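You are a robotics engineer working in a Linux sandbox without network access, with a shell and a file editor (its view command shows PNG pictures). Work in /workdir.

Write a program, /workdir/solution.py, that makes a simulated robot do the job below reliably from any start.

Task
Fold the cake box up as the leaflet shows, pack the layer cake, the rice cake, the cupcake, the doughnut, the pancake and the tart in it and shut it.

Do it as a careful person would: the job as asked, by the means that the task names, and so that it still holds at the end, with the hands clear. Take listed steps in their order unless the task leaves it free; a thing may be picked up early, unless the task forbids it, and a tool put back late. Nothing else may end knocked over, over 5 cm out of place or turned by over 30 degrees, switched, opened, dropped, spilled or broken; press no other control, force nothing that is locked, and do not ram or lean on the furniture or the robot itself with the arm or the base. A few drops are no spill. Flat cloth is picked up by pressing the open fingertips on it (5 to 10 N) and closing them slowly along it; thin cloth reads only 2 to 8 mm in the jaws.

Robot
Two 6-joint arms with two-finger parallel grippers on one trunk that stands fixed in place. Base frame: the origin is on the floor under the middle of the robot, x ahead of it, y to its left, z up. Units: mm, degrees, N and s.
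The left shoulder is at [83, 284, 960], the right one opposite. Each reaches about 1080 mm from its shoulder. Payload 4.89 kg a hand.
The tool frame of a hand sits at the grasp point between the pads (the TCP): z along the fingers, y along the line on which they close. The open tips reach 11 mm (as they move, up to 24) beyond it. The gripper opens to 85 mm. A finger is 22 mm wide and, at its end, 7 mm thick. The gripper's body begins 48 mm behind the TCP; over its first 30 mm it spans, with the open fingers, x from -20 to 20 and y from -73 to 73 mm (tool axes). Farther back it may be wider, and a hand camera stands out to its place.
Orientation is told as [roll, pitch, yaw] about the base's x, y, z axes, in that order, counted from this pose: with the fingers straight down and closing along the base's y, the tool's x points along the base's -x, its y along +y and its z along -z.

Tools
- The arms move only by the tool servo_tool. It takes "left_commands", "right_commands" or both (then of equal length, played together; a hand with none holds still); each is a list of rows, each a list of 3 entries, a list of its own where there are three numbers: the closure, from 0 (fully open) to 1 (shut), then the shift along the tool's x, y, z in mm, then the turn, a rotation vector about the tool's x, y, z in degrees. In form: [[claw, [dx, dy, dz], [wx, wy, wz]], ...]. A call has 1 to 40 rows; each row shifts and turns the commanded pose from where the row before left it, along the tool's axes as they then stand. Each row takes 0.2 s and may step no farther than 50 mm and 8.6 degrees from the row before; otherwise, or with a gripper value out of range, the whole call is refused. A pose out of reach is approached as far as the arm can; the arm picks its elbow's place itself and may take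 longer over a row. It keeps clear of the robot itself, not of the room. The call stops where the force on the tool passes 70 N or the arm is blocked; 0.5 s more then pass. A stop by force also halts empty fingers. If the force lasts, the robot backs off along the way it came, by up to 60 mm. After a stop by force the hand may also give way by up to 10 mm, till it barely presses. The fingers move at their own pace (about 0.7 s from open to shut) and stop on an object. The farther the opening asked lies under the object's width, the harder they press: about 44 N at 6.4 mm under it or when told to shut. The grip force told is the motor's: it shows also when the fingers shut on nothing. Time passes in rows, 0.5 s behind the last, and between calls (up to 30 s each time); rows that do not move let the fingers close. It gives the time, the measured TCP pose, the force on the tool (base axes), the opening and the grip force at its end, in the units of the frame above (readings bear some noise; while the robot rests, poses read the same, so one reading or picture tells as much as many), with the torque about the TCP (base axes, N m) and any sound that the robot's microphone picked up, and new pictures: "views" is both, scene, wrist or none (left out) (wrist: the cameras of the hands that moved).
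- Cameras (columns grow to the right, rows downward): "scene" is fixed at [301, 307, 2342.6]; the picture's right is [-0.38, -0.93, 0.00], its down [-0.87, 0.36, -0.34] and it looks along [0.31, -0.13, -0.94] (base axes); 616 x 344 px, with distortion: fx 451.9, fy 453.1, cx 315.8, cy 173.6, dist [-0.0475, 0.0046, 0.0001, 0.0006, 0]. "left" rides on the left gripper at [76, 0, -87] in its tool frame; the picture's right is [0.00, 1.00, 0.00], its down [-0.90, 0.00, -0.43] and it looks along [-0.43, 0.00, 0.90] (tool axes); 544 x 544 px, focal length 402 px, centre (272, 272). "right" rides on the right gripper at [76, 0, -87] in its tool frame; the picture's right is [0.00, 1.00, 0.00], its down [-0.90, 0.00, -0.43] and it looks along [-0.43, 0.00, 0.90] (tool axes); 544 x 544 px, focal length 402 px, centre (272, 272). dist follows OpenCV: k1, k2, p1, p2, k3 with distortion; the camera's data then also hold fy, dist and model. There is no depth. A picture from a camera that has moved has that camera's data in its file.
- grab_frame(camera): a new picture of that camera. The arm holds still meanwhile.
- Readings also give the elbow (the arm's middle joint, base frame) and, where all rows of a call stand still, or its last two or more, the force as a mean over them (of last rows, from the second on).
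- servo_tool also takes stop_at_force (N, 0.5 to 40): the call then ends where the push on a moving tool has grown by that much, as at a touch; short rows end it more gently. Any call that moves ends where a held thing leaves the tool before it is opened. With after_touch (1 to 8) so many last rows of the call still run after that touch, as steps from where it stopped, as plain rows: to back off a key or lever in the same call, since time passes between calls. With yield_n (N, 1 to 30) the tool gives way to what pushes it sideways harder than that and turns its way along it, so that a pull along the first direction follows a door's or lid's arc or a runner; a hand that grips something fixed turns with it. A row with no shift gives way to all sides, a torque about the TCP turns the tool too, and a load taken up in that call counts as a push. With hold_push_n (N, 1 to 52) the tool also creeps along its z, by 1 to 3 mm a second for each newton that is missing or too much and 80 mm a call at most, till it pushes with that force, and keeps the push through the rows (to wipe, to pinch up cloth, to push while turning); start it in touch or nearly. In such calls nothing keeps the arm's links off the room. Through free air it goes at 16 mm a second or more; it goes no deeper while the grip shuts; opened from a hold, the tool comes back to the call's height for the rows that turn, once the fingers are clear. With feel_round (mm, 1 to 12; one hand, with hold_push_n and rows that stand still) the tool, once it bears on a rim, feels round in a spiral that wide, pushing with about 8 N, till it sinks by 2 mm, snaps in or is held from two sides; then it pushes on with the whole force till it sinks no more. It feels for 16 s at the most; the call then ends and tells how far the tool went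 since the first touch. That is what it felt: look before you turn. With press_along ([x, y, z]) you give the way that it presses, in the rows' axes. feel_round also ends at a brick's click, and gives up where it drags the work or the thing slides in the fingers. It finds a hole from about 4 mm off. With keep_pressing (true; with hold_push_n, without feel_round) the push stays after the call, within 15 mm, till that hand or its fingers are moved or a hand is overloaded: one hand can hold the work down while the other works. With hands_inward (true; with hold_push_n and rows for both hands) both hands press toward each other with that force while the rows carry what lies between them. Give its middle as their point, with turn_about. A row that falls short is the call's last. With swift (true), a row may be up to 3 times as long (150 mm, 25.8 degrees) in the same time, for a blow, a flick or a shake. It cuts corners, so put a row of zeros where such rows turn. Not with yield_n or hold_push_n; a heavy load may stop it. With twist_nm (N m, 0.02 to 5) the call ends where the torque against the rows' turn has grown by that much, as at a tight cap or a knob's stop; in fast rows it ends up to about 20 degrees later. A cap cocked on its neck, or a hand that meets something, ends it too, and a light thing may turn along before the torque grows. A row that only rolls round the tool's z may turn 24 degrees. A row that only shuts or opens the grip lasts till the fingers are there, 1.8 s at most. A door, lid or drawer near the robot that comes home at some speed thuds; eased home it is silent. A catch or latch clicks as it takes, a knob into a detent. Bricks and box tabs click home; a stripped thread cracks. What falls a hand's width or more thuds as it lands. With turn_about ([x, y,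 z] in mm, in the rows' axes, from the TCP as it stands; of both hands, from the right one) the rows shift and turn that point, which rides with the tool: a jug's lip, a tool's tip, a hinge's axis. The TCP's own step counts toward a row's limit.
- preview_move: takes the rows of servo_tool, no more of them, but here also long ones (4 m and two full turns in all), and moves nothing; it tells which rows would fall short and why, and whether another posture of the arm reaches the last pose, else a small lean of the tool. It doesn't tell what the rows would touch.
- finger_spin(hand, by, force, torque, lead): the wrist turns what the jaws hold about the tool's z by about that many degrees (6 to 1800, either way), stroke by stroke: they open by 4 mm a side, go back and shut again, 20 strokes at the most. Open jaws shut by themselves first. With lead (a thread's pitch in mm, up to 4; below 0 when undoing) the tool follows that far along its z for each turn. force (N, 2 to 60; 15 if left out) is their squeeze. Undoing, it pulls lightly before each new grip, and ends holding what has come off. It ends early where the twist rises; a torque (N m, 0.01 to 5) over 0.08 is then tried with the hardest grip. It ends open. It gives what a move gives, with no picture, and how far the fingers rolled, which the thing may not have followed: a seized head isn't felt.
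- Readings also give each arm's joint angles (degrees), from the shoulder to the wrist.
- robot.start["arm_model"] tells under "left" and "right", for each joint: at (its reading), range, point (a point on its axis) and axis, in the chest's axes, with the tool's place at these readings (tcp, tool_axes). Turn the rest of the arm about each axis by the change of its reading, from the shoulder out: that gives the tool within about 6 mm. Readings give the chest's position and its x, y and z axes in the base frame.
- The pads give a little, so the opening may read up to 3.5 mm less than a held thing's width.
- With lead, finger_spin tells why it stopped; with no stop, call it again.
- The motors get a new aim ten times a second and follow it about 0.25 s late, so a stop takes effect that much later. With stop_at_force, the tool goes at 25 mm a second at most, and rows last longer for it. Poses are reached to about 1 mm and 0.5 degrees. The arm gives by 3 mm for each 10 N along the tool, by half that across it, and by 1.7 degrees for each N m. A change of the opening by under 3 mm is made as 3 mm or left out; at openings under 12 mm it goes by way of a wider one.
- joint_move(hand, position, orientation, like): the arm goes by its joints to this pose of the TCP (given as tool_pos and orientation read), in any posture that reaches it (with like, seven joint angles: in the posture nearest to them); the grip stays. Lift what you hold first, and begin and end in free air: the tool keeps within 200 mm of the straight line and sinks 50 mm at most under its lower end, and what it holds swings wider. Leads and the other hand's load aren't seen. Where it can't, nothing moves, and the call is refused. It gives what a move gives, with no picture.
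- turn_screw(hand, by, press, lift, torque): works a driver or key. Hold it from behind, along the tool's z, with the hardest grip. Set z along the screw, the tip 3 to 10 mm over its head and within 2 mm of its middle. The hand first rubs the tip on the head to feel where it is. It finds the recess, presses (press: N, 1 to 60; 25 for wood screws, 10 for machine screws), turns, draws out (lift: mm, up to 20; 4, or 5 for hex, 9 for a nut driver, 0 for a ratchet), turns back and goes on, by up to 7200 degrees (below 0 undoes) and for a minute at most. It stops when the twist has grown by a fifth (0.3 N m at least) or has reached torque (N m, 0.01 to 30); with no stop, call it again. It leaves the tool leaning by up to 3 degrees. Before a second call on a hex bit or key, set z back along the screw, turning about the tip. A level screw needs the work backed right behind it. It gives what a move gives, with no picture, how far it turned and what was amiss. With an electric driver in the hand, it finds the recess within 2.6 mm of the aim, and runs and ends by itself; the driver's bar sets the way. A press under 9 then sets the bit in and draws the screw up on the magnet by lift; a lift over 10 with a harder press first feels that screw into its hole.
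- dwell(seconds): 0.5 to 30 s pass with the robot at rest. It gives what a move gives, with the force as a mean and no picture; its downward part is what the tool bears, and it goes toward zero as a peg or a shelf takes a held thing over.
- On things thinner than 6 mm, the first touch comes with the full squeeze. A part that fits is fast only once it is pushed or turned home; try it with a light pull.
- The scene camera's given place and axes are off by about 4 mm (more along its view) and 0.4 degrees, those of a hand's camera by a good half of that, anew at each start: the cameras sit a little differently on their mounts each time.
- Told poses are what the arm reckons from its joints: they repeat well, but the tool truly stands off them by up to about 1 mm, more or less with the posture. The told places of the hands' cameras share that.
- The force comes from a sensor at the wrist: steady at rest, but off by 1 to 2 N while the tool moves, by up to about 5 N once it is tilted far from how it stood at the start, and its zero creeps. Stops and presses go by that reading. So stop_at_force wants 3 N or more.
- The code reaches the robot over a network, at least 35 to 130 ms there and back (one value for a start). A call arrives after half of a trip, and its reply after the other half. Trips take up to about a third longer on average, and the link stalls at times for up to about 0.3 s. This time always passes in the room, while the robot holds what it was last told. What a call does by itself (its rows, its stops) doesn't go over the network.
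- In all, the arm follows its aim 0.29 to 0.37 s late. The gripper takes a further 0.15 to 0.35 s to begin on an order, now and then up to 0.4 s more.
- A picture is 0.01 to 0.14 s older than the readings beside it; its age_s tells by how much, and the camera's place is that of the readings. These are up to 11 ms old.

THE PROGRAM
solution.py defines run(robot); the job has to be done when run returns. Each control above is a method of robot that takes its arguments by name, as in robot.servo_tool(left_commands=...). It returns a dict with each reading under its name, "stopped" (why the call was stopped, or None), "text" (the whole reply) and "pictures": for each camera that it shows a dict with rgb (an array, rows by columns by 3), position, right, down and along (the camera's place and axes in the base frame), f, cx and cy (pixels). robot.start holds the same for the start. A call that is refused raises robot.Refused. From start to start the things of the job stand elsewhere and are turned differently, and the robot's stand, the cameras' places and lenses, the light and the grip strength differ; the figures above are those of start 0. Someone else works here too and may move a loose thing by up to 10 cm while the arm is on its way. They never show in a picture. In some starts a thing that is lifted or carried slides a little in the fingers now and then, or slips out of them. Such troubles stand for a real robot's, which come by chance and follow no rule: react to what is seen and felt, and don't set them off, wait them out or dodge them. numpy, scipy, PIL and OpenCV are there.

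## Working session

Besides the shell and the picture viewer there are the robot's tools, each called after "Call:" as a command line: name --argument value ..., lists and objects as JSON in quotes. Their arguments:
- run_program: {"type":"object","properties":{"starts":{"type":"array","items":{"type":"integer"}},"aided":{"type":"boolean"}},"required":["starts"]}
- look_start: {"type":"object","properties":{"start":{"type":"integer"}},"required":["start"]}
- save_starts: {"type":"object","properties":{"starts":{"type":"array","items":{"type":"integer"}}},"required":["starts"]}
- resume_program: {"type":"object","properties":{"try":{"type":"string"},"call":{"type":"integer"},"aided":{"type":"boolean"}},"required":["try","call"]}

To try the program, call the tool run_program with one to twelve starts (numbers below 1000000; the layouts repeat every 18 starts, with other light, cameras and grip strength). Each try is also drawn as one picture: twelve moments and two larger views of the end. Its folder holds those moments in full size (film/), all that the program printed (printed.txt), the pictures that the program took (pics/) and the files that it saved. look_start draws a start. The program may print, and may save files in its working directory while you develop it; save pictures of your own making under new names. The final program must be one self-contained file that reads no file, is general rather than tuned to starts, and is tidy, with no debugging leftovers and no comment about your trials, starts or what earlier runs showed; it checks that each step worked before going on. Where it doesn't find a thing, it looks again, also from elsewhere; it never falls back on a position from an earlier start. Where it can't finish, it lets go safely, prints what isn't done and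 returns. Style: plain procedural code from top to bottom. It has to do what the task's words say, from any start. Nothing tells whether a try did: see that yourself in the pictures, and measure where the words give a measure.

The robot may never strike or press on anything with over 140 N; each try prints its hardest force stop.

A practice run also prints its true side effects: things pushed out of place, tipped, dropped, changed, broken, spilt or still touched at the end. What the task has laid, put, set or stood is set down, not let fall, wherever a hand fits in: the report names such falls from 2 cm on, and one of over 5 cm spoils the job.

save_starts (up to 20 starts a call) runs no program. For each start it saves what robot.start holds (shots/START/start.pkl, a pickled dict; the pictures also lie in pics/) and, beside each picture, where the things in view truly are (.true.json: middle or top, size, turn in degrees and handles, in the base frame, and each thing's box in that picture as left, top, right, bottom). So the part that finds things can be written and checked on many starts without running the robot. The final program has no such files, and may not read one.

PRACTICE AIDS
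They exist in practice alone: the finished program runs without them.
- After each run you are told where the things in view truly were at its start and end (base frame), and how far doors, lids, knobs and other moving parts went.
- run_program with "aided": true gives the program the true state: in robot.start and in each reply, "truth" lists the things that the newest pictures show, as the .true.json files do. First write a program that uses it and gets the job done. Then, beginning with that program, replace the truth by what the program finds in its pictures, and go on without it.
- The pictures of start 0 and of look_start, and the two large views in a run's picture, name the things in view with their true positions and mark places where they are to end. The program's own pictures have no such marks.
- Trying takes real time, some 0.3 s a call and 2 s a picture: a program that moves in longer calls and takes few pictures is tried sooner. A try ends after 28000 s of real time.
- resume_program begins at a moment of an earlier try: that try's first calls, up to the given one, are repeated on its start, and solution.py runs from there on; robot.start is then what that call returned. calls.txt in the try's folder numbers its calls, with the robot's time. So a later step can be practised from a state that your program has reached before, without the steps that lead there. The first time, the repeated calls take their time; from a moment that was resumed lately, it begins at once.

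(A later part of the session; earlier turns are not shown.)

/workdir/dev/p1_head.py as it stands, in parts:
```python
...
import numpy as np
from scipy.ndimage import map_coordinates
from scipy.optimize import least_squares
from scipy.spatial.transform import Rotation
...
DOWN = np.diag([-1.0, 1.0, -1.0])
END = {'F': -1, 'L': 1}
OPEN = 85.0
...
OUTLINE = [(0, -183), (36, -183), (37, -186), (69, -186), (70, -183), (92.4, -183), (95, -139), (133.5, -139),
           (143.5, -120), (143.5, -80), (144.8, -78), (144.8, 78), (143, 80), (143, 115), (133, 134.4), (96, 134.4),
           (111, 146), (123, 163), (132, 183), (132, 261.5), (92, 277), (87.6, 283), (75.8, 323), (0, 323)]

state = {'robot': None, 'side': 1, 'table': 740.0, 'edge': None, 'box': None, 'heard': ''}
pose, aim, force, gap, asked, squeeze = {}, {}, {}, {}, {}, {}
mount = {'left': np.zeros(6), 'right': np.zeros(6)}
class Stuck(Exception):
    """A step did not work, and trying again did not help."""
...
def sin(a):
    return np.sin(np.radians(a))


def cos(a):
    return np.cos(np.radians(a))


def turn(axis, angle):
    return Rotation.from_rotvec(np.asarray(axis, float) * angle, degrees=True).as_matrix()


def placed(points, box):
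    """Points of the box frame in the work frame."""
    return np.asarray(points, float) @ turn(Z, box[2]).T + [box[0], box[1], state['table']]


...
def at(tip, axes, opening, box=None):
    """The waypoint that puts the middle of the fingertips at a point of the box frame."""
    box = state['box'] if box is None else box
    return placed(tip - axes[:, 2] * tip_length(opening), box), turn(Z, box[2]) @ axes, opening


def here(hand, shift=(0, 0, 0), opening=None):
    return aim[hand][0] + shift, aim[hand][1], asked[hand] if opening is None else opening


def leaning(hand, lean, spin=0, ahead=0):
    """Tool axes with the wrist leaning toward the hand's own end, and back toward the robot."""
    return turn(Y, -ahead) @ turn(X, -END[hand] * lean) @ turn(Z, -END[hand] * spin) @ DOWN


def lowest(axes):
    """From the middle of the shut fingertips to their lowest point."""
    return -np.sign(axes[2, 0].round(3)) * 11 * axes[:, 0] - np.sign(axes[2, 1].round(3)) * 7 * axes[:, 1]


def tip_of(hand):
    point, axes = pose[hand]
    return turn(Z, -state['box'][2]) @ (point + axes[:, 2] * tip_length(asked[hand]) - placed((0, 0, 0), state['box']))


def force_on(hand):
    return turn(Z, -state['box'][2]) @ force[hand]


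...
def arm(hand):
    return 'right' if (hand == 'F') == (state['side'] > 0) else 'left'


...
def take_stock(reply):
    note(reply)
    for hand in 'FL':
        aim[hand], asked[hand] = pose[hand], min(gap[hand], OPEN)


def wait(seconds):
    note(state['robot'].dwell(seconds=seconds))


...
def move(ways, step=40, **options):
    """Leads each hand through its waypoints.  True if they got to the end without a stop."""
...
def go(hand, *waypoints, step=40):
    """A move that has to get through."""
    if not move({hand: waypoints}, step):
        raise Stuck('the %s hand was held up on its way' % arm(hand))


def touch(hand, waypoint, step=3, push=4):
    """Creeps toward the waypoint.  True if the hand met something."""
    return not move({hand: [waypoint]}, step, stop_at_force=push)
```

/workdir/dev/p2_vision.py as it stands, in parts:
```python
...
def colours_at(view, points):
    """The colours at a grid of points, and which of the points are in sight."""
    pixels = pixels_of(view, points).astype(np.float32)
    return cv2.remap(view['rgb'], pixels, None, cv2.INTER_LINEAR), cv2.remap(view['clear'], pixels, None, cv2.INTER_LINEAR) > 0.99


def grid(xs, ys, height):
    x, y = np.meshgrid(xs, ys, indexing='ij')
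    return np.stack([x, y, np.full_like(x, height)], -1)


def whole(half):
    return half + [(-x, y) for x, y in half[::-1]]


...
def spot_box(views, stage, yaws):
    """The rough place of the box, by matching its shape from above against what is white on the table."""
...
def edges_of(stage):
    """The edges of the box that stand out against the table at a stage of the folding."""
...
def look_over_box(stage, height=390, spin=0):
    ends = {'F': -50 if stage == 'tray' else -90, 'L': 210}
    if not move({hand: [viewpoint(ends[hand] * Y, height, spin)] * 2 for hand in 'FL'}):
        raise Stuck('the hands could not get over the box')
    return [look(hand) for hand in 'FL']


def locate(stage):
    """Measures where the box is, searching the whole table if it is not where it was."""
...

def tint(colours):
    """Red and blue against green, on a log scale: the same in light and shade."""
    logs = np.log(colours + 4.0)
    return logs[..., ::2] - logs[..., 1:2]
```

View /tmp/a.png

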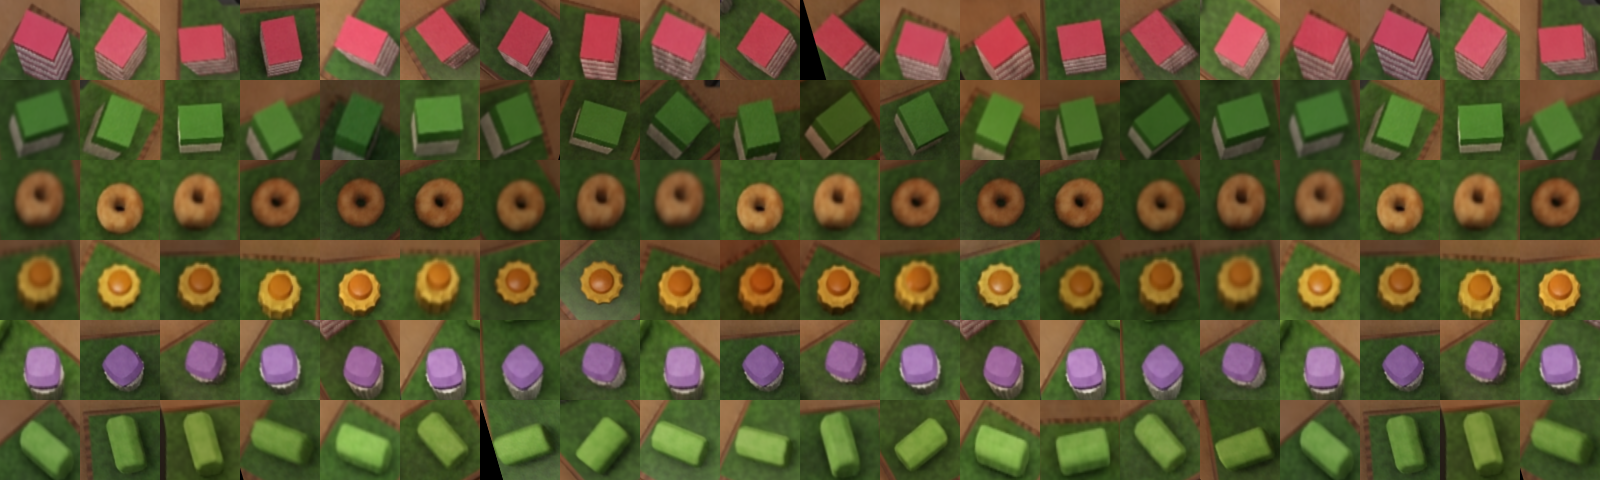

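```bash
cd /workdir; cat >> dev/p2_vision.py <<'E'


def learn_table_colour(views):
    """Notes for each camera how the table looks beside the blank; all other colours are told against it."""
    points, normals = edges_of('flat')
    beside = placed(points + 18 * normals, state['box'])
    beside = beside[None, beside[:, 0] > np.median(beside[:, 0])]
    for name in mount:
        samples = [colours_at(view, beside) for view in views if view['arm'] == name]
        table_colour[name] = np.median(np.vstack([colours[clear] for colours, clear in samples]), 0)


def likeness(view, points, kind):
    """From 1 where the colour is nearest to that kind's to -1 where it is not; 0 out of sight."""
    colours, clear = colours_at(view, points)
    logs = np.log((colours + 4) / (table_colour[view['arm']] + 4))
    shade = np.stack([logs[..., 0] - logs[..., 1], logs[..., 2] - logs[..., 1], logs[..., 1]], -1)
    off = {name: np.linalg.norm((shade - colour) * [1, 1, 0.4], axis=-1) for name, colour in COLOURS.items()}
    own = off.pop(kind)
    return clear * np.clip((np.minimum(np.min(list(off.values()), 0), 0.35) - own) / 0.08, -1, 1).astype(np.float32), clear
E
python3 - <<'E'
s=open('/workdir/dev/p2_vision.py').read()
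a=s.index('def tint('); b=s.index('def learn_table_colour')
s=s[:a]+s[b:]
open('/workdir/dev/p2_vision.py','w').write(s)
s=open('/workdir/dev/p1_head.py').read()
s=s.replace('''state = {''','''# Colours against the table's, on a log scale: red over green, blue over green, brightness.
COLOURS = {'table': (0, 0, 0), 'card': (-0.30, 0.36, 0.7), 'shaded card': (-0.27, 0.3, 0), 'leaf': (-0.63, -0.34, -0.2),
           'layer cake': (0.66, 0.61, -0.33), 'rice cake': (-0.80, -0.49, 0.23), 'cupcake': (0.01, 0.81, 0.12),
           'doughnut': (0.07, -0.19, 0.07), 'pancake': (-0.58, -0.37, 0.48), 'tart': (-0.05, -0.54, 0.3)}

state = {''',1).replace("pose, aim, force, gap, asked, squeeze = {}, {}, {}, {}, {}, {}","pose, aim, force, gap, asked, squeeze, table_colour = {}, {}, {}, {}, {}, {}, {}").replace("from scipy.ndimage import map_coordinates\n","from scipy.ndimage import distance_transform_edt, map_coordinates\n")
open('/workdir/dev/p1_head.py','w').write(s)
E
cat > dev/p3_fold.py <<'E'


# ---------------------------------------------------------------- finding the blank and bringing it to the table's edge

def survey(y, x=640, pitch=6):
    """Pictures of the table from high up, with the hands that far to either side."""
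    move({hand: [(np.array([x, END[hand] * y, 1140.0]), turn(Y, -pitch) @ DOWN, OPEN)] * 2 for hand in 'FL'})
    return [look(hand) for hand in 'FL']


def find_blank():
    for y, x in ((160, 640), (260, 700), (160, 560)):
        views = survey(y, x)
        box, share = fit_box(views, edges_of('flat'), spot_box(views, 'flat', range(-180, 180, 3)), (12, 6), True)
        if share > 0.6:
            state['side'] = 1 if cos(box[2]) > 0 else -1
            state['box'] = np.array([box[0], state['side'] * box[1], (state['side'] * box[2] + 90) % 180 - 90])
            take_stock(state['robot'].dwell(seconds=0.5))
            return
    raise Stuck('the flat box was not found')


def calibrate():
    """Finds how the hand cameras sit on their mounts, from pictures of the blank with the hands turned."""
    for attempt in range(3):
        for name in mount:
            mount[name] = np.zeros(6)
        views = []
        for spin, height in ((-80, 330), (80, 330), (0, 390)):
            views += look_over_box('flat', height, spin)
        state['box'], share = fit_box(views, edges_of('flat'), state['box'], calibrate=True)
        if share > 0.75:
            return learn_table_colour(views)
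        locate('flat')
    raise Stuck('the pictures of the flat box do not agree')


def feel_table_edge():
    y = placed([(x, y, 0) for x, y in whole(OUTLINE)], state['box'])[:, 1].min() - 35
    spot = lambda x, z: at(np.array([x, y, z]), DOWN, 0, box=(0, 0, 0))
    for x in (555, 480):
        go('F', spot(x, 110), spot(x, 15))
        if not touch('F', spot(x, -12), step=5) and touch('F', spot(state['box'][0], -12), step=5):
            state['edge'] = pose['F'][0][0] + 11
            return go('F', here('F', -25 * X), here('F', 130 * Z - 25 * X))
        go('F', here('F', 110 * Z))
    raise Stuck("the table's edge was not found")


def map_boards():
    """A function that tells how far points on the table are from the leaf boards."""
    xs, ys = np.arange(450, 1150, 4.0), np.arange(-750, 750, 4.0)
    leaf = sum(likeness(view, grid(xs, ys, state['table'] + 10), 'leaf')[0] > 0 for view in survey(380, 660))
    leaf = cv2.morphologyEx((leaf > 0).astype(np.uint8), cv2.MORPH_OPEN, np.ones((3, 3)))
    leaf[xs < state['edge']] = 0
    distance = 4 * distance_transform_edt(leaf == 0) - 6
    return lambda points: map_coordinates(distance, [(points[:, 0] - xs[0]) / 4, (points[:, 1] - ys[0]) / 4], order=1, mode='nearest')


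def plan_slide(room):
    """The blank's way to a place where its near side overhangs the table, clear of the boards."""
    start, rim = state['box'], edges_of('flat')[0][::3]
    working = np.vstack([rim, [(0, 360, 0)]])
    goals = [np.array([state['edge'] + 48, y, 0]) for y in range(-220, 140, 5)]
    goal = max(goals, key=lambda box: min(room(placed(working, box)).min(), 35) - 0.1 * abs(box[1] + 50))
    share = np.linspace(0, 1, int(max(np.linalg.norm(goal[:2] - start[:2]) / 10, abs(goal[2] - start[2]) / 2, 2)) + 1)[:, None]
    bends = [np.array([0, y, yaw]) for y in range(-40, 41, 10) for yaw in (-8, -4, 0, 4, 8)]
    way = lambda bend: start + (goal - start) * share + bend * sin(180 * share)
    return way(max(bends, key=lambda bend: sum(min(room(placed(rim, box)).min(), 12) for box in way(bend)) - 0.05 * np.abs(bend).sum()))


def slide_blank(room):
    """Pushes the blank along with a fingertip in a notch of its outline at either end."""
    for attempt in range(5):
        locate('flat')
        way = plan_slide(room)
        if (np.abs(way[-1] - way[0]) < [7, 20, 2.5]).all():
            return
        notch, off, axes = {}, {}, {}
        for hand, corner in (('F', np.array([95.0, -152, 0])), ('L', np.array([84.0, 294, 0]))):
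            flank = np.array([-1 if (placed(corner, way[-1]) - placed(corner, way[0]))[0] > 8 else 1, 1, 1])
            notch[hand], off[hand] = corner * flank, np.array([14, 4 * END[hand], 0]) * flank
            axes[hand] = leaning(hand, 12 * (hand == 'F'), 0, 25 * flank[0] if flank[0] > 0 else -12)
        spot = lambda hand, z, clear=1, box=None: at(notch[hand] + clear * off[hand] + z * Z - lowest(axes[hand]), axes[hand], 0, box)
        move({hand: [spot(hand, 110), spot(hand, 10)] for hand in 'FL'})
        level = {}
        for hand in 'FL':
            felt = touch(hand, spot(hand, -6))
            level[hand] = (tip_of(hand) + lowest(axes[hand]))[2] - 1 if felt else 0.3
        move({hand: [spot(hand, level[hand])] + [spot(hand, level[hand], 0, box) for box in [way[0], *way, way[-1]]] for hand in 'FL'}, step=15)
        state['box'] = way[-1]
        move({hand: [spot(hand, 3), spot(hand, 110)] for hand in 'FL'})
    raise Stuck("the flat box would not come to the table's edge")


# ---------------------------------------------------------------- holding and creasing

def other(hand):
    return 'L' if hand == 'F' else 'F'


def let_go(hand):
    go(hand, here(hand, -110 * aim[hand][1][:, 2]))


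def hold(hand, y, stage):
    """Locates the box and pins it to the table at a point of its middle line."""
    axes = leaning(hand, 30, 90)
    for attempt in range(3):
        locate(stage)
        go(hand, at(np.array([0, y, 5]) - 130 * axes[:, 2], axes, 30), at(np.array([0, y, 5]) - 60 * axes[:, 2], axes, 30))
        if touch(hand, at(np.array([0, y, 0]), axes, 30), step=5) and tip_of(hand)[2] < 16:
            down = (aim[hand][1].T @ -Z * [1, state['side'], 1]).tolist()
            move({hand: [here(hand)] * 6}, hold_push_n=40, keep_pressing=True, press_along=down)
            box, share = fit_box([look(other(hand))], edges_of(stage), state['box'], (5, 3))
            if share > 0.3 and np.abs(box - state['box']).max() < 2.5 and force[hand][2] > 25:
                return
        let_go(hand)
    raise Stuck('the box could not be held down')


def pressed_by(hand, load):
    """How much of a force reading has gone, now that the hand is clear."""
    return load - force_on(hand)


def pry_up(hand, hinge, out, length, axes):
    """Lifts a flat panel by the grip of a finger's flank on its edge.  Gives where the hinge and the table were felt."""
    face, miss = 11, 0
    for attempt in range(4):
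        outside = hinge + out * (length + face + 7 + miss)
        go(hand, at(outside + 70 * Z, axes, 0), at(outside + 10 * Z, axes, 0))
        touch(hand, at(outside - 8 * Z, axes, 0))
        low, free = tip_of(hand)[2], force_on(hand)
        if not touch(hand, at(outside - 16 * out + low * Z, axes, 0), step=1.5):
            go(hand, at(outside + 70 * Z, axes, 0))
            continue
        miss = (tip_of(hand) - hinge) @ out - face - length
        arc = lambda a, press=8 + attempt: at(hinge + out * (miss + length * cos(a) + 1.5 * sin(a) + face - press) + Z * (low - 2 + length * sin(a)), axes, 0)
        go(hand, *[arc(0, press) for press in (0, 2, 4, 6)], *[arc(a) for a in (0, 0, 0, 2, 4, 7, 10, 14, 20, 26, 32, 36, 36, 36)])
        push = (force_on(hand) - free) @ out
        go(hand, arc(36, 0), at(hinge + out * (length + face + 7 + miss) + 22 * Z, axes, 0))
        if push > 4:
            return hinge + out * miss, low
    raise Stuck('a panel would not come up from the table')


def crease(hand, hinge, out, length, angle, axes, seconds):
    """Folds a flat panel past the angle at which it is to stay, since the card springs back."""
    hinge, out = np.array([*hinge, 0.0]), np.array([*out, 0.0])
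    face, heel = 11, -lowest(axes)[2]
    felt, low = pry_up(hand, hinge, out, length, axes)

    def arc(a):
        flank = felt + out * (1.5 * sin(a) + face - np.interp(a, [25, 60], [5.5, 2.5]))
        if a <= 90:
            return at(flank + out * length * cos(a) + Z * (max(low, heel) + length * (sin(a) - sin(11))), axes, 0)
        return at(flank + out * (length - 10) * cos(a) + Z * (heel + 0.5 + (length - 10) * sin(a) - 1.5 * cos(a)), axes, 0)

    go(hand, at(felt + out * (length + face + 5) + Z * max(low, heel), axes, 0), *[arc(a) for a in (11, 11, 11, *range(14, angle, 6), angle)])
    wait(seconds)
    load = force_on(hand)
    go(hand, *[arc(a) for a in np.linspace(angle, angle / 2, 6)], *[at(felt + out * (0.4 * length + face) + 70 * Z, axes, 0)] * 4)
    if np.linalg.norm(pressed_by(hand, load)) < 0.8:
        raise Stuck('a panel slipped from the finger')


def fold_ear(hand, flank, first, seconds):
    """Sweeps the ear at the hand's own end of a side wall into the box."""
    end = END[hand]

    def spot(a, z=14, off=0):
        along, normal = np.array([-flank * sin(a), end * cos(a), 0]), np.array([flank * cos(a), end * sin(a), 0])
        finger = max(np.abs(normal) @ [11, 7, 0], np.abs(normal) @ [8, 13, 0])
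        return at(np.array([flank * 96.5, end * 78.2, z]) + 36 * along + (1.5 + finger + off) * normal, leaning(hand, np.interp(a, [0, 60], [12, 0])), 0)

    for attempt in range(2):
        off = 10 if first else 32
        go(hand, spot(first, 85, off), spot(first, 14, off), *[spot(a) for a in (*range(first, 162, 10), 162)])
        wait(seconds)
        load = force_on(hand)
        go(hand, *[spot(a) for a in np.linspace(162, 65, 6)], *[spot(65, 85)] * 4)
        if np.linalg.norm(pressed_by(hand, load)) > 0.25:
            return
    raise Stuck('an ear would not fold')


def fold_sides_and_ears():
    hold('L', 25, 'flat')
    for flank in (-1, 1):
        crease('F', (flank * 96.5, -15), (flank, 0), 48.2, 146, leaning('F', 15 * (flank > 0)), 5)
    for flank in (1, -1):
        fold_ear('F', flank, 0, 0.6)
    let_go('L')
    hold('F', -20, 'walled')
    for flank in (1, -1):
        fold_ear('L', flank, 0, 0.6)
    let_go('F')


# ---------------------------------------------------------------- the double front wall

def finger(hand, point, lean, across, opening=0):
    """The waypoint that has a point of the fingertips, that far along the jaws' line, at the given point."""
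    axes = leaning(hand, lean)
    return at(point - axes[:, 1] * across, axes, opening)


def beyond_edge(y):
    """The box's x at which a hand passes just outside the table's edge."""
    return np.clip(state['edge'] - placed((0, y, 0), state['box'])[0] - 38, -95, -80)


def front_point(wall, roll, distance):
    """A point on the inner wall's outer face, with the front wall raised and the rest rolled over by these angles."""
    way = lambda a: np.array([0, -cos(a), sin(a)])
    return (np.array([0, -81.5, 1.5]) + 48 * way(wall) + 7 * way(wall + min(roll / 2, 60))
            + distance * way(wall + roll) + 1.5 * way(wall + roll - 90))


def square_sides():
    for flank in (1, -1):
        spot = lambda x, z: at(np.array([flank * x, -45, z]), DOWN, 0)
        go('F', spot(135, 85), spot(135, 36))
        go('F', *[spot(106, 36)] * 3, step=8)
        go('F', spot(125, 36), spot(125, 85))


def raise_front():
    """Gets under the front's overhanging corner, stands the wall up and creases the roll."""
    corner = beyond_edge(-180) * X
    for attempt in range(3):
        go('F', *[finger('F', corner + [0, -205, z], 45, 7) for z in (90, 10)])
        if touch('F', finger('F', corner + [0, -205, -20], 45, 7), step=4, push=6):
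            corner = corner - 6 * X
            continue
        go('F', *[finger('F', corner + [0, -176, -20], 45, 7)] * 4, step=8)
        free = force_on('F')
        go('F', finger('F', corner + [0, -166, 0], 45, 7), *[finger('F', front_point(a, 10, 33) + corner, 45, 7) for a in (4, 8, 12, 15, 15, 15, 15)], step=6)
        if (free - force_on('F'))[2] > 0.5:
            break
    else:
        raise Stuck('the front wall would not come up')
    go('F', *[finger('F', front_point(a, 10, 33) + corner * np.interp(a, [15, 50], [1, 0]), np.interp(a, [30, 90], [45, 30]), 7) for a in range(18, 91, 4)])
    go('F', *[finger('F', front_point(91, a, 32), np.interp(a, [10, 90], [30, 0]), np.interp(a, [85, 100], [7, -7])) for a in range(15, 126, 10)], step=4)
    wait(3)
    go('F', *[finger('F', front_point(wall, roll, 38), 0, 7) for wall, roll in ((90, 100), (90, 80), (80, 65), (65, 55), (45, 45))], step=8)


def pinch_front():
    """Straddles the front wall and rolls the inner wall down against it.  True if the two lie together."""
    line = -35 * X

    def pinch(roll):
        point, lean = front_point(90, roll, 32) + line, (180 - roll) / 2
        opening = (point[1] + 83.5) / cos(lean)
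        return finger('F', point, lean, opening / 2, opening - np.interp(roll, [160, 180], [0, 3]))

    go('F', *[finger('F', front_point(42, 42, 38) + line, 45, 28, 56)] * 3)
    go('F', *[finger('F', front_point(wall, roll, 34) + line, 45, 28, 56) for wall, roll in ((50, 50), (65, 60), (80, 70), (90, 80), (90, 90))], step=6)
    go('F', *[pinch(roll) for roll in (97, 104, 111, 118, 125, 131, 137, 143, 150, 155, 160, 165, 172, 180, 180, 180, 180)], step=3)
    if gap['F'] > 13:
        level = here('F')
        for lift in range(4):
            if gap['F'] > 13:
                go('F', *[here('F', (0, -1.5, 3))] * 3)
        go('F', level, level, step=3)
    return gap['F'] <= 13


def lock_front():
    """While one hand pinches the double wall, the other presses its top till the tabs click into their slots."""
    axes = leaning('L', 25)
    top = lambda z, back=0: at(np.array([75, -75, z]) - back * axes[:, 2], axes, 0)
    for attempt in range(3):
        hold('L', 25, 'walled')
        square_sides()
        if attempt == 0:
            raise_front()
        state['heard'] = ''
        pinched = pinch_front()
        go('L', here('L', (0, 0, 25)), here('L', (0, 20, 60)))
        if pinched:
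            go('L', at(np.array([55, -10, 65]), leaning('L', 35, 90), 30), top(65, 60), top(64))
            go('L', top(34), top(34), step=3)
            for opening in (11, 14):
                go('F', *[here('F', opening=opening)] * 5)
            go('L', top(64), step=8)
        go('L', top(65, 110))
        go('F', *[here('F', opening=40)] * 4, here('F', 90 * Z, 40))
        if 'click' in state['heard']:
            return
    raise Stuck('the front wall did not lock')


# ---------------------------------------------------------------- the lid

def crease_wings_and_flap():
    """The flap gets only half a crease: it has to spring against the front wall to keep the lid shut."""
    hold('F', 180, 'locked')
    for flank in (-1, 1):
        crease('L', (flank * 92.2, 228), (flank, 0), 40, 170, DOWN, 5)
    crease('L', (0, 282.6), (0, 1), 40.4, 90, leaning('L', 0, 90), 0.5)
    let_go('F')


def behind_lid(angle, distance):
    """A point on the outer face of the back wall and the lid, raised in one line by the angle."""
    return np.array([0, 81.5 + distance * cos(angle) + 1.5 * sin(angle), 1.5 + distance * sin(angle) - 1.5 * cos(angle)])


def raise_lid():
    hold('F', -20, 'tray')
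    for flank in (1, -1):
        fold_ear('L', flank, 70, 5)
    corner = beyond_edge(280) * X
    for attempt in range(3):
        go('L', *[finger('L', corner + [0, 325, z], 45, -7) for z in (140, 10)])
        if touch('L', finger('L', corner + [0, 325, -20], 45, -7), step=4, push=6):
            corner = corner - 6 * X
            continue
        go('L', *[finger('L', corner + [0, 277, -20], 45, -7)] * 4, step=8)
        free = force_on('L')
        go('L', finger('L', corner + [0, 264, 0], 45, -7), *[finger('L', behind_lid(a, 176) + corner, 45, -7) for a in (5, 10, 10, 10, 10)], step=6)
        if (free - force_on('L'))[2] > 0.4:
            break
    else:
        raise Stuck('the lid would not come up')
    go('L', *[finger('L', behind_lid(a, 176) + corner * np.interp(a, [10, 45], [1, 0]), 45, -7) for a in range(15, 96, 5)], step=10)
    wait(5)
    go('L', *[finger('L', behind_lid(a, 176), 45, -7) for a in range(90, 24, -5)], finger('L', behind_lid(25, 270), 45, -7),
       finger('L', behind_lid(25, 270) + 130 * Z, 45, -7))
    let_go('F')


def push_onto_table():
    """Two fingertips on the near wall push the tray in from the table's edge."""
    for attempt in range(3):
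        locate('tray')
        way = state['edge'] + 106 - state['box'][0]
        if way < 8:
            return
        spot = lambda x, z, box=None: at(np.array([x, 8, z]), DOWN, OPEN, box)
        goal = np.array([state['box'][0] + way, state['box'][1], 0])
        go('F', spot(-125, 100), spot(-125, 22))
        go('F', spot(-109, 22), spot(-109, 22, goal), step=8)
        state['box'] = goal
        go('F', spot(-125, 22), spot(-125, 100))
    raise Stuck('the tray would not come onto the table')
E
cat > dev/p5_run.py <<'E'


def run(robot):
    state['robot'] = robot
    take_stock(robot.start)
    find_blank()
    calibrate()
    feel_table_edge()
    slide_blank(map_boards())
    fold_sides_and_ears()
    lock_front()
    crease_wings_and_flap()
    raise_lid()
    push_onto_table()
E
cat > dev/debug.py <<'E'


# ======== development aids ========
import pickle, traceback
np.set_printoptions(precision=1, suppress=True, linewidth=200)
TR = {}
_note = note
def note(reply):
    for t in reply.get('truth') or []:
        TR[t['name'].replace('cake box ', '')] = t
    state['last'] = reply
    for l in reply['text'].split('\n'):
        if not l.startswith(('stopped in row', 'left_', 'right_', 'clock', 'chest', 'left joints', 'right joints', 'taken', 'stops so far')) or (l.startswith('stopped') and 'as was asked' not in l and 'left the tool' not in l):
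            print('   !', l[:200])
    return _note(reply)

def true_box():
    b = TR.get('cake box')
    return np.array([b['centre'][0], b['centre'][1] * state['side'], (state['side'] * b['yaw'] + 90) % 180 - 90], float) if b else np.zeros(3)

def angles():
    sh = lambda n: ''.join(w[0] for w in n.split()[2:])
    return ' '.join('%s=%.0f' % (sh(t['name']), t['now']) for t in sorted(state['last'].get('truth') or [], key=lambda t: t['name']) if 'now' in t and abs(t['now']) > 1.5)

def traced(name, text=None, grab=None):
    f = globals()[name]
    def g(*a, **k):
        r = f(*a, **k)
        if grab and TR:
            note(state['robot'].grab_frame(camera=grab))
        print('%s t%.0f' % (name[:9], state['last'].get('clock', 0)), text(r, *a, **k) if text else '')
        return r
    globals()[name] = g

def staged(name):
    f = globals()[name]
    def g(*a, **k):
        r = f(*a, **k)
        print('STATE after', name, 'call', state['calls'], 't', state['last'].get('clock'), repr(dict(side=state['side'], edge=round(float(state['edge'] or 0), 1), box=np.round(state['box'], 1).tolist(), mount={k: np.round(v, 2).tolist() for k, v in mount.items()}, table={k: np.round(v).tolist() for k, v in table_colour.items()})), file=open('states.txt', 'a'))
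        return r
    globals()[name] = g

VIEWS = []
_look = look
def look(hand):
    v = _look(hand)
    VIEWS.append(dict({k: x for k, x in v.items() if k not in ('rgb', 'clear')}, rgb=state['last']['pictures'][arm(hand)]['rgb'], gap=gap[hand], side=state['side'], truth=dict(TR), box=state['box'], mount=dict(mount), table=dict(table_colour), by=[f.name for f in traceback.extract_stack()[-7:-1] if f.name != 'g']))
    return v

_fit = fit_box
def fit_box(*a, **k):
    r = _fit(*a, **k)
    state['share'] = r[1]
    state['fit'] = r[0]
    return r

class Counted:
    def __init__(self, robot): self.robot = robot; state['calls'] = 0
    def __getattr__(self, name):
        f = getattr(self.robot, name)
        if not callable(f): return f
        def g(**k):
            state['calls'] += 1
            return f(**k)
        return g

traced('calibrate', lambda r: '%s %.2f L%s R%s' % (state['box'] - true_box(), state['share'], mount['left'], mount['right']))
traced('feel_table_edge', lambda r: '%.1f' % state['edge'])
traced('locate', lambda r, stage: '%s %s err%s %.2f %s' % (stage, state['box'], state['box'] - true_box(), state['share'], angles()))
traced('hold', lambda r, h, *a: '%s shift%s %.2f' % (h, state['fit'] - state['box'], state['share']))
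traced('pry_up', lambda r, h, hinge, *a: 'miss%s low%.1f' % (r[0] - hinge, r[1]))
traced('pressed_by', lambda r, *a: '%s %s' % (r, angles()))
traced('raise_front', lambda r: angles())
traced('square_sides', lambda r: angles())
traced('pinch_front', lambda r: '%.1f %s %s' % (gap['F'], force_on('F'), angles()))
for name in ('slide_blank', 'fold_sides_and_ears', 'lock_front', 'crease_wings_and_flap', 'raise_lid', 'push_onto_table', 'pack_cakes'):
    if name in globals(): staged(name)

def restore(robot, d):
    state.update(robot=robot, side=d['side'], edge=d['edge'], box=np.array(d['box']))
    mount.update({k: np.array(v) for k, v in d['mount'].items()})
    table_colour.update({k: np.array(v, np.float32) for k, v in d['table'].items()})
    take_stock(robot.dwell(seconds=0.5))

_run = run
def run(robot):
    try:
        (resumed if 'resumed' in globals() else _run)(Counted(robot))
    except Stuck as e:
        print('STUCK', e, [f.name for f in traceback.extract_tb(e.__traceback__) if f.name != 'g'][2:], angles(), tip_of('F'), tip_of('L'))
    finally:
        pickle.dump(VIEWS, open('views.pkl', 'wb'))
E
cat > dev/mk.sh <<'E'
#!/bin/bash
# mk.sh [extra files...] : builds solution.py from the parts
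cd /workdir; cat dev/p[0-9]_*.py "$@" > solution.py; python3 -c "import ast;exec(open('solution.py').read())" && wc -l solution.py
E
chmod +x dev/mk.sh; dev/mk.sh dev/debug.py
```

```text
825 solution.py
```

Call:
run_program --starts '[1]' --aided true

```text
start 1: the program ran to its end; ended at 251 s after 107 calls; force stops 1, the hardest at 78 N; side effects: kuih box is still touched; kuih box roll is still touched; kuih box inner is still touched; picture: runs/042_start1/film.png
truly, at the start (base frame, mm): cake box middle [784.0, 136.0, 741.0], turned 169.0 degrees; layer cake middle [862.0, 413.0, 765.0], turned 65.0 degrees; cake box inside top [783.0, 134.0, 743.0], turned 169.0 degrees; rice cake middle [798.0, -318.0, 765.0], turned -73.0 degrees; cupcake middle [792.0, 461.0, 767.0], turned 53.0 degrees; doughnut middle [882.0, -307.0, 760.0], turned -85.0 degrees; pancake middle [722.0, 510.0, 761.0], turned 68.0 degrees; tart middle [967.0, -296.0, 761.0], turned -70.0 degrees; cake box right front ear middle [685.0, 264.0, 741.0], turned to -0.0 degrees (shut 90.0, open 0.0); cake box right side middle [665.0, 158.0, 741.0], turned to 0.0 degrees (shut 90.0, open 0.0); cake box inner wall middle [813.0, 293.0, 741.0], turned to 0.0 degrees (shut 90.0, open 0.0); cake box wall top middle [808.0, 267.0, 741.0], turned to -0.0 degrees (shut 90.0, open 0.0); cake box front wall middle [803.0, 240.0, 741.0], turned to -0.0 degrees (shut 90.0, open 0.0); leaf board middle [792.0, 461.0, 745.0], turned 58.0 degrees; cake box right back ear middle [646.0, 55.0, 741.0], turned to 0.0 degrees (shut 90.0, open 0.0); cake box lid flap middle [729.0, -161.0, 741.0], turned to 0.0 degrees (shut 90.0, open 0.0)
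truly, at the end (base frame, mm): cake box middle [657.0, 39.0, 741.0], turned -164.0 degrees; layer cake middle [862.0, 413.0, 765.0], turned 65.0 degrees; cake box inside top [657.0, 38.0, 743.0], turned -164.0 degrees; rice cake middle [798.0, -318.0, 765.0], turned -73.0 degrees; cupcake middle [792.0, 461.0, 767.0], turned 53.0 degrees; doughnut middle [882.0, -307.0, 760.0], turned -85.0 degrees; pancake middle [722.0, 510.0, 761.0], turned 68.0 degrees; tart middle [967.0, -296.0, 761.0], turned -70.0 degrees; cake box wall top middle [636.0, 113.0, 791.0], turned to 64.3 degrees (shut 90.0, open 0.0); cake box inner wall middle [643.0, 88.0, 793.0], turned to 22.6 degrees (shut 90.0, open 0.0); cake box right front ear middle [569.0, 85.0, 768.0], turned to 110.7 degrees (shut 90.0, open 0.0); cake box front wall middle [635.0, 117.0, 766.0], turned to 91.9 degrees (shut 90.0, open 0.0); cake box back wall middle [686.0, -62.0, 742.0], turned to 0.0 degrees (shut 90.0, open 0.0); cake box right back ear middle [609.0, -54.0, 768.0], turned to 93.6 degrees (shut 90.0, open 0.0); cake box left back ear middle [748.0, -17.0, 768.0], turned to 87.6 degrees (shut 90.0, open 0.0); cake box left side middle [752.0, 66.0, 766.0], turned to 84.4 degrees (shut 90.0, open 0.0)
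truly, parts that move: cake box right front ear turns from 90 (shut) to 0 (open) degrees: -0 at the start, -15.9 to 141.5 on the way, 110.7 at the end; cake box right side turns from 90 (shut) to 0 (open) degrees: 0 at the start, -0.3 to 141.8 on the way, 85.5 at the end; cake box inner wall turns from 90 (shut) to 0 (open) degrees: 0 at the start, 0 to 31.3 on the way, 22.6 at the end; cake box wall top turns from 90 (shut) to 0 (open) degrees: -0 at the start, -0 to 64.3 on the way, 64.3 at the end; cake box front wall turns from 90 (shut) to 0 (open) degrees: -0 at the start, -0 to 100.7 on the way, 91.9 at the end; cake box right back ear turns from 90 (shut) to 0 (open) degrees: 0 at the start, -15.9 to 171.1 on the way, 93.6 at the end; cake box lid flap turns from 90 (shut) to 0 (open) degrees: 0 at the start, 0 to 0 on the way, 0 at the end; cake box right lid wing turns from 90 (shut) to 0 (open) degrees: 0 at the start, 0 to 0 on the way, 0 at the end
calibrate t0 [ 0.4 -0.3 -0.3] 0.97 L[1.2 1.  1.7 0.2 0.1 0.4] R[-0.9 -2.   3.8  0.3  0.   0.3]
feel_tabl t25 600.2
locate t0 flat [ 784.6 -136.5   10.7] err[ 0.6 -0.5 -0.3] 0.99 
locate t0 flat [651.1 -65.7   0.7] err[ 1.1 -0.7  0.7] 0.95 
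locate t0 flat [650.8 -65.6   0.7] err[ 0.8 -0.6  0.7] 0.97 
hold t0 L shift[ 0.7 -2.2 -0.1] 0.91
pry_up t69 miss[0.4 0.  0. ] low-7.5
pressed_b t85 [-6.1 -0.6  6.9] rbe=-4 rfe=-4 rs=82
pry_up t108 miss[3.1 0.  0. ] low1.3
pressed_b t122 [7.2 0.6 3.8] ls=82 rbe=-4 rs=82
pressed_b t132 [-0.6 -0.8  1. ] lfe=85 ls=79 rbe=-4 rs=82
pressed_b t143 [ 0.6 -0.2  0.2] lfe=85 ls=79 rfe=94 rs=94
locate t0 walled [647.7 -35.9 -12.5] err[0.7 0.1 0.5] 0.90 lfe=85 rbe=-4 rfe=94
hold t0 F shift[ 0.9  1.2 -0. ] 0.97
pressed_b t169 [0.2 1.4 1.7] lbe=88 lfe=85 ls=77 rfe=94 rs=94
pressed_b t179 [1.  0.6 0.2] lfe=85 ls=77 rbe=94 rfe=55 rs=77
locate t0 walled [653.7 -39.5 -15.4] err[ 0.7 -0.5  0.6] 0.85 lfe=85 rbe=94 rfe=55 rs=77
hold t0 L shift[ 0.6 -1.6 -0.1] 0.75
square_si t208 lbe=88 lfe=85 ls=83 rbe=94 rfe=55 rs=83
raise_fro t237 fw=57 lbe=88 ls=73 rbe=94 rs=74 wt=30
   ! stopped in row 13 (left hand): the force on the tool passed its limit at 78 N (the readings are from after the stop); the commanded pose is now the measured one
STUCK the left hand was held up on its way ['lock_front', 'pinch_front', 'go'] fw=92 iw=23 lbe=88 ls=84 rbe=94 rfe=111 wt=64 [-31.3 -68.   54. ] [ 3.6 29.7  8.2]
```

View /workdir/runs/042_start1/film.png

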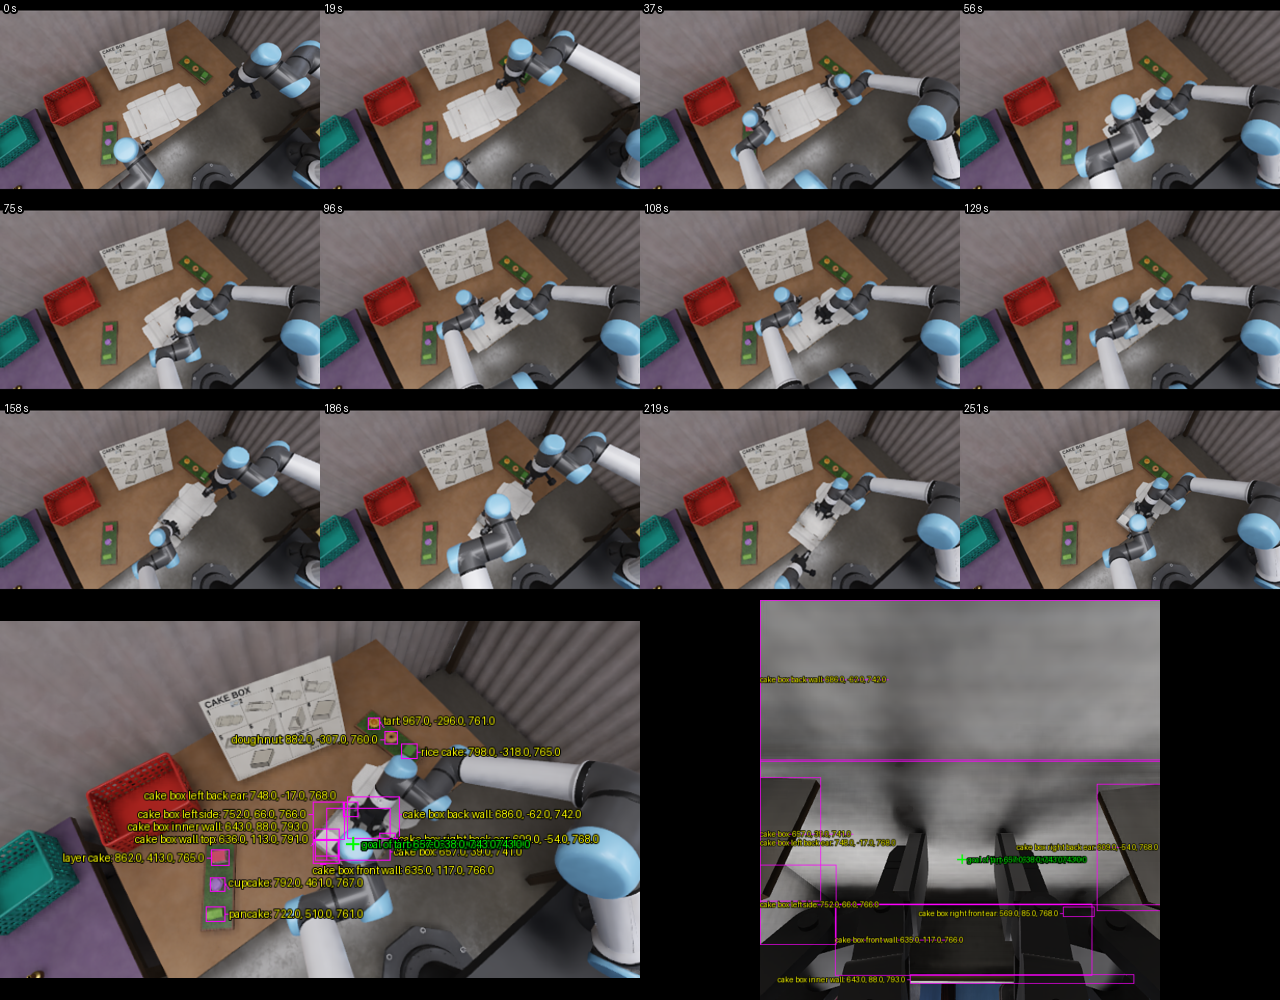

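```bash
cd /workdir; ls runs/042_start1; cat runs/042_start1/states.txt; sed -n 25,70p runs/042_start1/calls.txt | cut -c1-200
```

```text
calls.txt
film
film.png
pics
printed.txt
solution.py
states.txt
views.pkl
STATE after slide_blank call 31 t None {'side': -1, 'edge': 600.2, 'box': [651.1, -65.7, 0.7], 'mount': {'left': [1.16, 1.01, 1.69, 0.2, 0.12, 0.41], 'right': [-0.86, -2.04, 3.75, 0.26, 0.04, 0.3]}, 'table': {'left': [121.0, 89.0, 64.0], 'right': [117.0, 84.0, 58.0]}}
STATE after fold_sides_and_ears call 82 t 181.5 {'side': -1, 'edge': 600.2, 'box': [647.7, -35.9, -12.5], 'mount': {'left': [1.16, 1.01, 1.69, 0.2, 0.12, 0.41], 'right': [-0.86, -2.04, 3.75, 0.26, 0.04, 0.3]}, 'table': {'left': [121.0, 89.0, 64.0], 'right': [117.0, 84.0, 58.0]}}
25 35.5 s servo_tool
26 37.4 s servo_tool
27 42.0 s servo_tool
28 43.5 s servo_tool
29 45.6 s servo_tool
30 45.7 s grab_frame
31 45.8 s grab_frame
32 47.0 s servo_tool
33 47.1 s grab_frame
34 47.2 s grab_frame
35 50.9 s servo_tool
36 54.2 s servo_tool
37 56.1 s servo_tool
38 56.2 s grab_frame
39 59.7 s servo_tool
40 61.6 s servo_tool
41 63.8 s servo_tool
42 68.1 s servo_tool
43 69.2 s servo_tool
44 75.4 s servo_tool
45 81.0 s dwell
46 84.6 s servo_tool
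47 87.3 s servo_tool
48 89.0 s servo_tool
49 90.4 s servo_tool
50 95.6 s servo_tool
51 96.7 s servo_tool
52 98.3 s servo_tool
53 99.8 s servo_tool
54 102.3 s servo_tool
55 106.6 s servo_tool
56 107.7 s servo_tool
57 113.9 s servo_tool
58 119.5 s dwell
59 122.2 s servo_tool
60 127.5 s servo_tool
61 128.7 s dwell
62 131.6 s servo_tool
63 139.1 s servo_tool
64 140.3 s dwell
65 143.2 s servo_tool
66 144.3 s servo_tool
67 145.5 s servo_tool
68 148.8 s servo_tool
69 148.9 s grab_frame
70 149.0 s grab_frame
```

```bash
cd /workdir; python3 - <<'E'
s=open('dev/debug.py').read()
s=s.replace('''    return _note(reply)
''','''    _note(reply)
    if state['box'] is not None and 'clock' in reply and asked:
        who = [f.name for f in traceback.extract_stack()[-7:-1] if f.name not in ('g', 'move', 'go', 'run', 'resumed')][-2:]
        print(state['calls'], reply['clock'], '/'.join(w[:10] for w in who), true_box(), *['%s%s%s g%.0f/%.1f' % (h, tip_of(h), force_on(h), gap[h], squeeze[h]) for h in 'FL'], angles(), file=LOG, flush=True)
    return reply
''').replace("TR = {}\n","TR = {}\nLOG = open('log.txt', 'w')\n").replace("print('%s t%.0f' % (name[:9], state['last'].get('clock', 0)),","print('%s #%d' % (name[:9], state['calls']),")
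s=s.replace("def restore(robot, d):\n","def restore(robot, d, calls=0):\n    state['calls'] = calls\n")
open('dev/debug.py','w').write(s)
E
cat > dev/res.py <<'E'

def resumed(robot):
    restore(robot, {'side': -1, 'edge': 600.2, 'box': [651.1, -65.7, 0.7], 'mount': {'left': [1.16, 1.01, 1.69, 0.2, 0.12, 0.41], 'right': [-0.86, -2.04, 3.75, 0.26, 0.04, 0.3]}, 'table': {'left': [121.0, 89.0, 64.0], 'right': [117.0, 84.0, 58.0]}}, 31)
    fold_sides_and_ears()
E
sed -i 's/^cd \/workdir; cat/cd \/workdir; cat/; s/python3 -c "import ast;exec(open(.solution.py.).read())"/(cd \/tmp; python3 -c "exec(open(\\"\/workdir\/solution.py\\").read())")/' dev/mk.sh; dev/mk.sh dev/debug.py dev/res.py
```

```text
835 solution.py
```

Call:
resume_program --try "042_start1" --call 31 --aided true

```text
start 1: the program ran to its end; ended at 173 s after 50 calls; force stops 0; side effects: none; picture: runs/043_start1/film.png
truly, at the start (base frame, mm): cake box middle [784.0, 136.0, 741.0], turned 169.0 degrees; layer cake middle [862.0, 413.0, 765.0], turned 65.0 degrees; cake box inside top [783.0, 134.0, 743.0], turned 169.0 degrees; rice cake middle [798.0, -318.0, 765.0], turned -73.0 degrees; cupcake middle [792.0, 461.0, 767.0], turned 53.0 degrees; doughnut middle [882.0, -307.0, 760.0], turned -85.0 degrees; pancake middle [722.0, 510.0, 761.0], turned 68.0 degrees; tart middle [967.0, -296.0, 761.0], turned -70.0 degrees; cake box right front ear middle [685.0, 264.0, 741.0], turned to -0.0 degrees (shut 90.0, open 0.0); cake box right side middle [665.0, 158.0, 741.0], turned to 0.0 degrees (shut 90.0, open 0.0); cake box inner wall middle [813.0, 293.0, 741.0], turned to 0.0 degrees (shut 90.0, open 0.0); cake box wall top middle [808.0, 267.0, 741.0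], turned to -0.0 degrees (shut 90.0, open 0.0); cake box front wall middle [803.0, 240.0, 741.0], turned to -0.0 degrees (shut 90.0, open 0.0); leaf board middle [792.0, 461.0, 745.0], turned 58.0 degrees; cake box right back ear middle [646.0, 55.0, 741.0], turned to 0.0 degrees (shut 90.0, open 0.0); cake box lid flap middle [729.0, -161.0, 741.0], turned to 0.0 degrees (shut 90.0, open 0.0)
truly, at the end (base frame, mm): cake box middle [650.0, 35.0, 742.0], turned -166.0 degrees; layer cake middle [862.0, 413.0, 765.0], turned 65.0 degrees; cake box inside top [650.0, 34.0, 743.0], turned -166.0 degrees; rice cake middle [798.0, -318.0, 765.0], turned -73.0 degrees; cupcake middle [792.0, 461.0, 767.0], turned 53.0 degrees; doughnut middle [882.0, -307.0, 760.0], turned -85.0 degrees; pancake middle [722.0, 510.0, 761.0], turned 68.0 degrees; tart middle [967.0, -296.0, 761.0], turned -70.0 degrees; cake box right back ear middle [597.0, -59.0, 770.0], turned to 89.1 degrees (shut 90.0, open 0.0); cake box left front ear middle [701.0, 132.0, 771.0], turned to 84.0 degrees (shut 90.0, open 0.0); cake box front wall middle [624.0, 138.0, 742.0], turned to 0.1 degrees (shut 90.0, open 0.0); cake box right front ear middle [551.0, 108.0, 770.0], turned to 54.8 degrees (shut 90.0, open 0.0); cake box wall top middle [617.0, 164.0, 742.0], turned to 0.0 degrees (shut 90.0, open 0.0); cake box inner wall middle [611.0, 191.0, 742.0], turned to 0.0 degrees (shut 90.0, open 0.0); cake box back wall middle [676.0, -67.0, 742.0], turned to -0.0 degrees (shut 90.0, open 0.0); cake box right side middle [552.0, 11.0, 765.0], turned to 78.9 degrees (shut 90.0, open 0.0)
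truly, parts that move: cake box right front ear turns from 90 (shut) to 0 (open) degrees: -0 at the start, -16.4 to 94 on the way, 54.8 at the end; cake box right side turns from 90 (shut) to 0 (open) degrees: 0 at the start, -0.6 to 142 on the way, 78.9 at the end; cake box inner wall turns from 90 (shut) to 0 (open) degrees: 0 at the start, 0 to 0 on the way, 0 at the end; cake box wall top turns from 90 (shut) to 0 (open) degrees: -0 at the start, -0 to -0 on the way, 0 at the end; cake box front wall turns from 90 (shut) to 0 (open) degrees: -0 at the start, -0 to 0.1 on the way, 0.1 at the end; cake box right back ear turns from 90 (shut) to 0 (open) degrees: 0 at the start, -16.4 to 163.6 on the way, 89.1 at the end; cake box lid flap turns from 90 (shut) to 0 (open) degrees: 0 at the start, 0 to 0 on the way, 0 at the end; cake box right lid wing turns from 90 (shut) to 0 (open) degrees: 0 at the start, 0 to 0 on the way, 0 at the end
locate #35 flat [650.6 -65.7   0.6] err[ 0.6 -0.7  0.6] 0.96 
hold #39 L shift[ 0.7 -1.4 -0. ] 0.90
pry_up #44 miss[0.7 0.  0. ] low-7.8
pressed_b #47 [-6.7 -0.8  6.3] rbe=-4 rfe=-4 rs=83
pry_up #52 miss[4.5 0.  0. ] low1.1
pressed_b #55 [ 5.3 -0.9  6.1] ls=82 rbe=-4 rs=83
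pressed_b #58 [-0.9  0.   0.7] lfe=84 ls=79 rbe=-4 rs=83
pressed_b #61 [ 0.6 -0.5  0.8] lfe=84 ls=79 rfe=94 rs=94
locate #69 walled [648.  -34.3 -12.3] err[ 1.  -0.3 -0.3] 0.83 lfe=84 rbe=-4 rfe=94 rs=94
hold #73 F shift[0.5 1.1 0.1] 0.87
pressed_b #76 [-0.4 -0.5 -0.3] lbe=88 lfe=84 ls=77 rfe=94 rs=94
pressed_b #79 [ 0.2  0.8 -0.1] lfe=84 ls=77 rbe=89 rfe=55 rs=79
```

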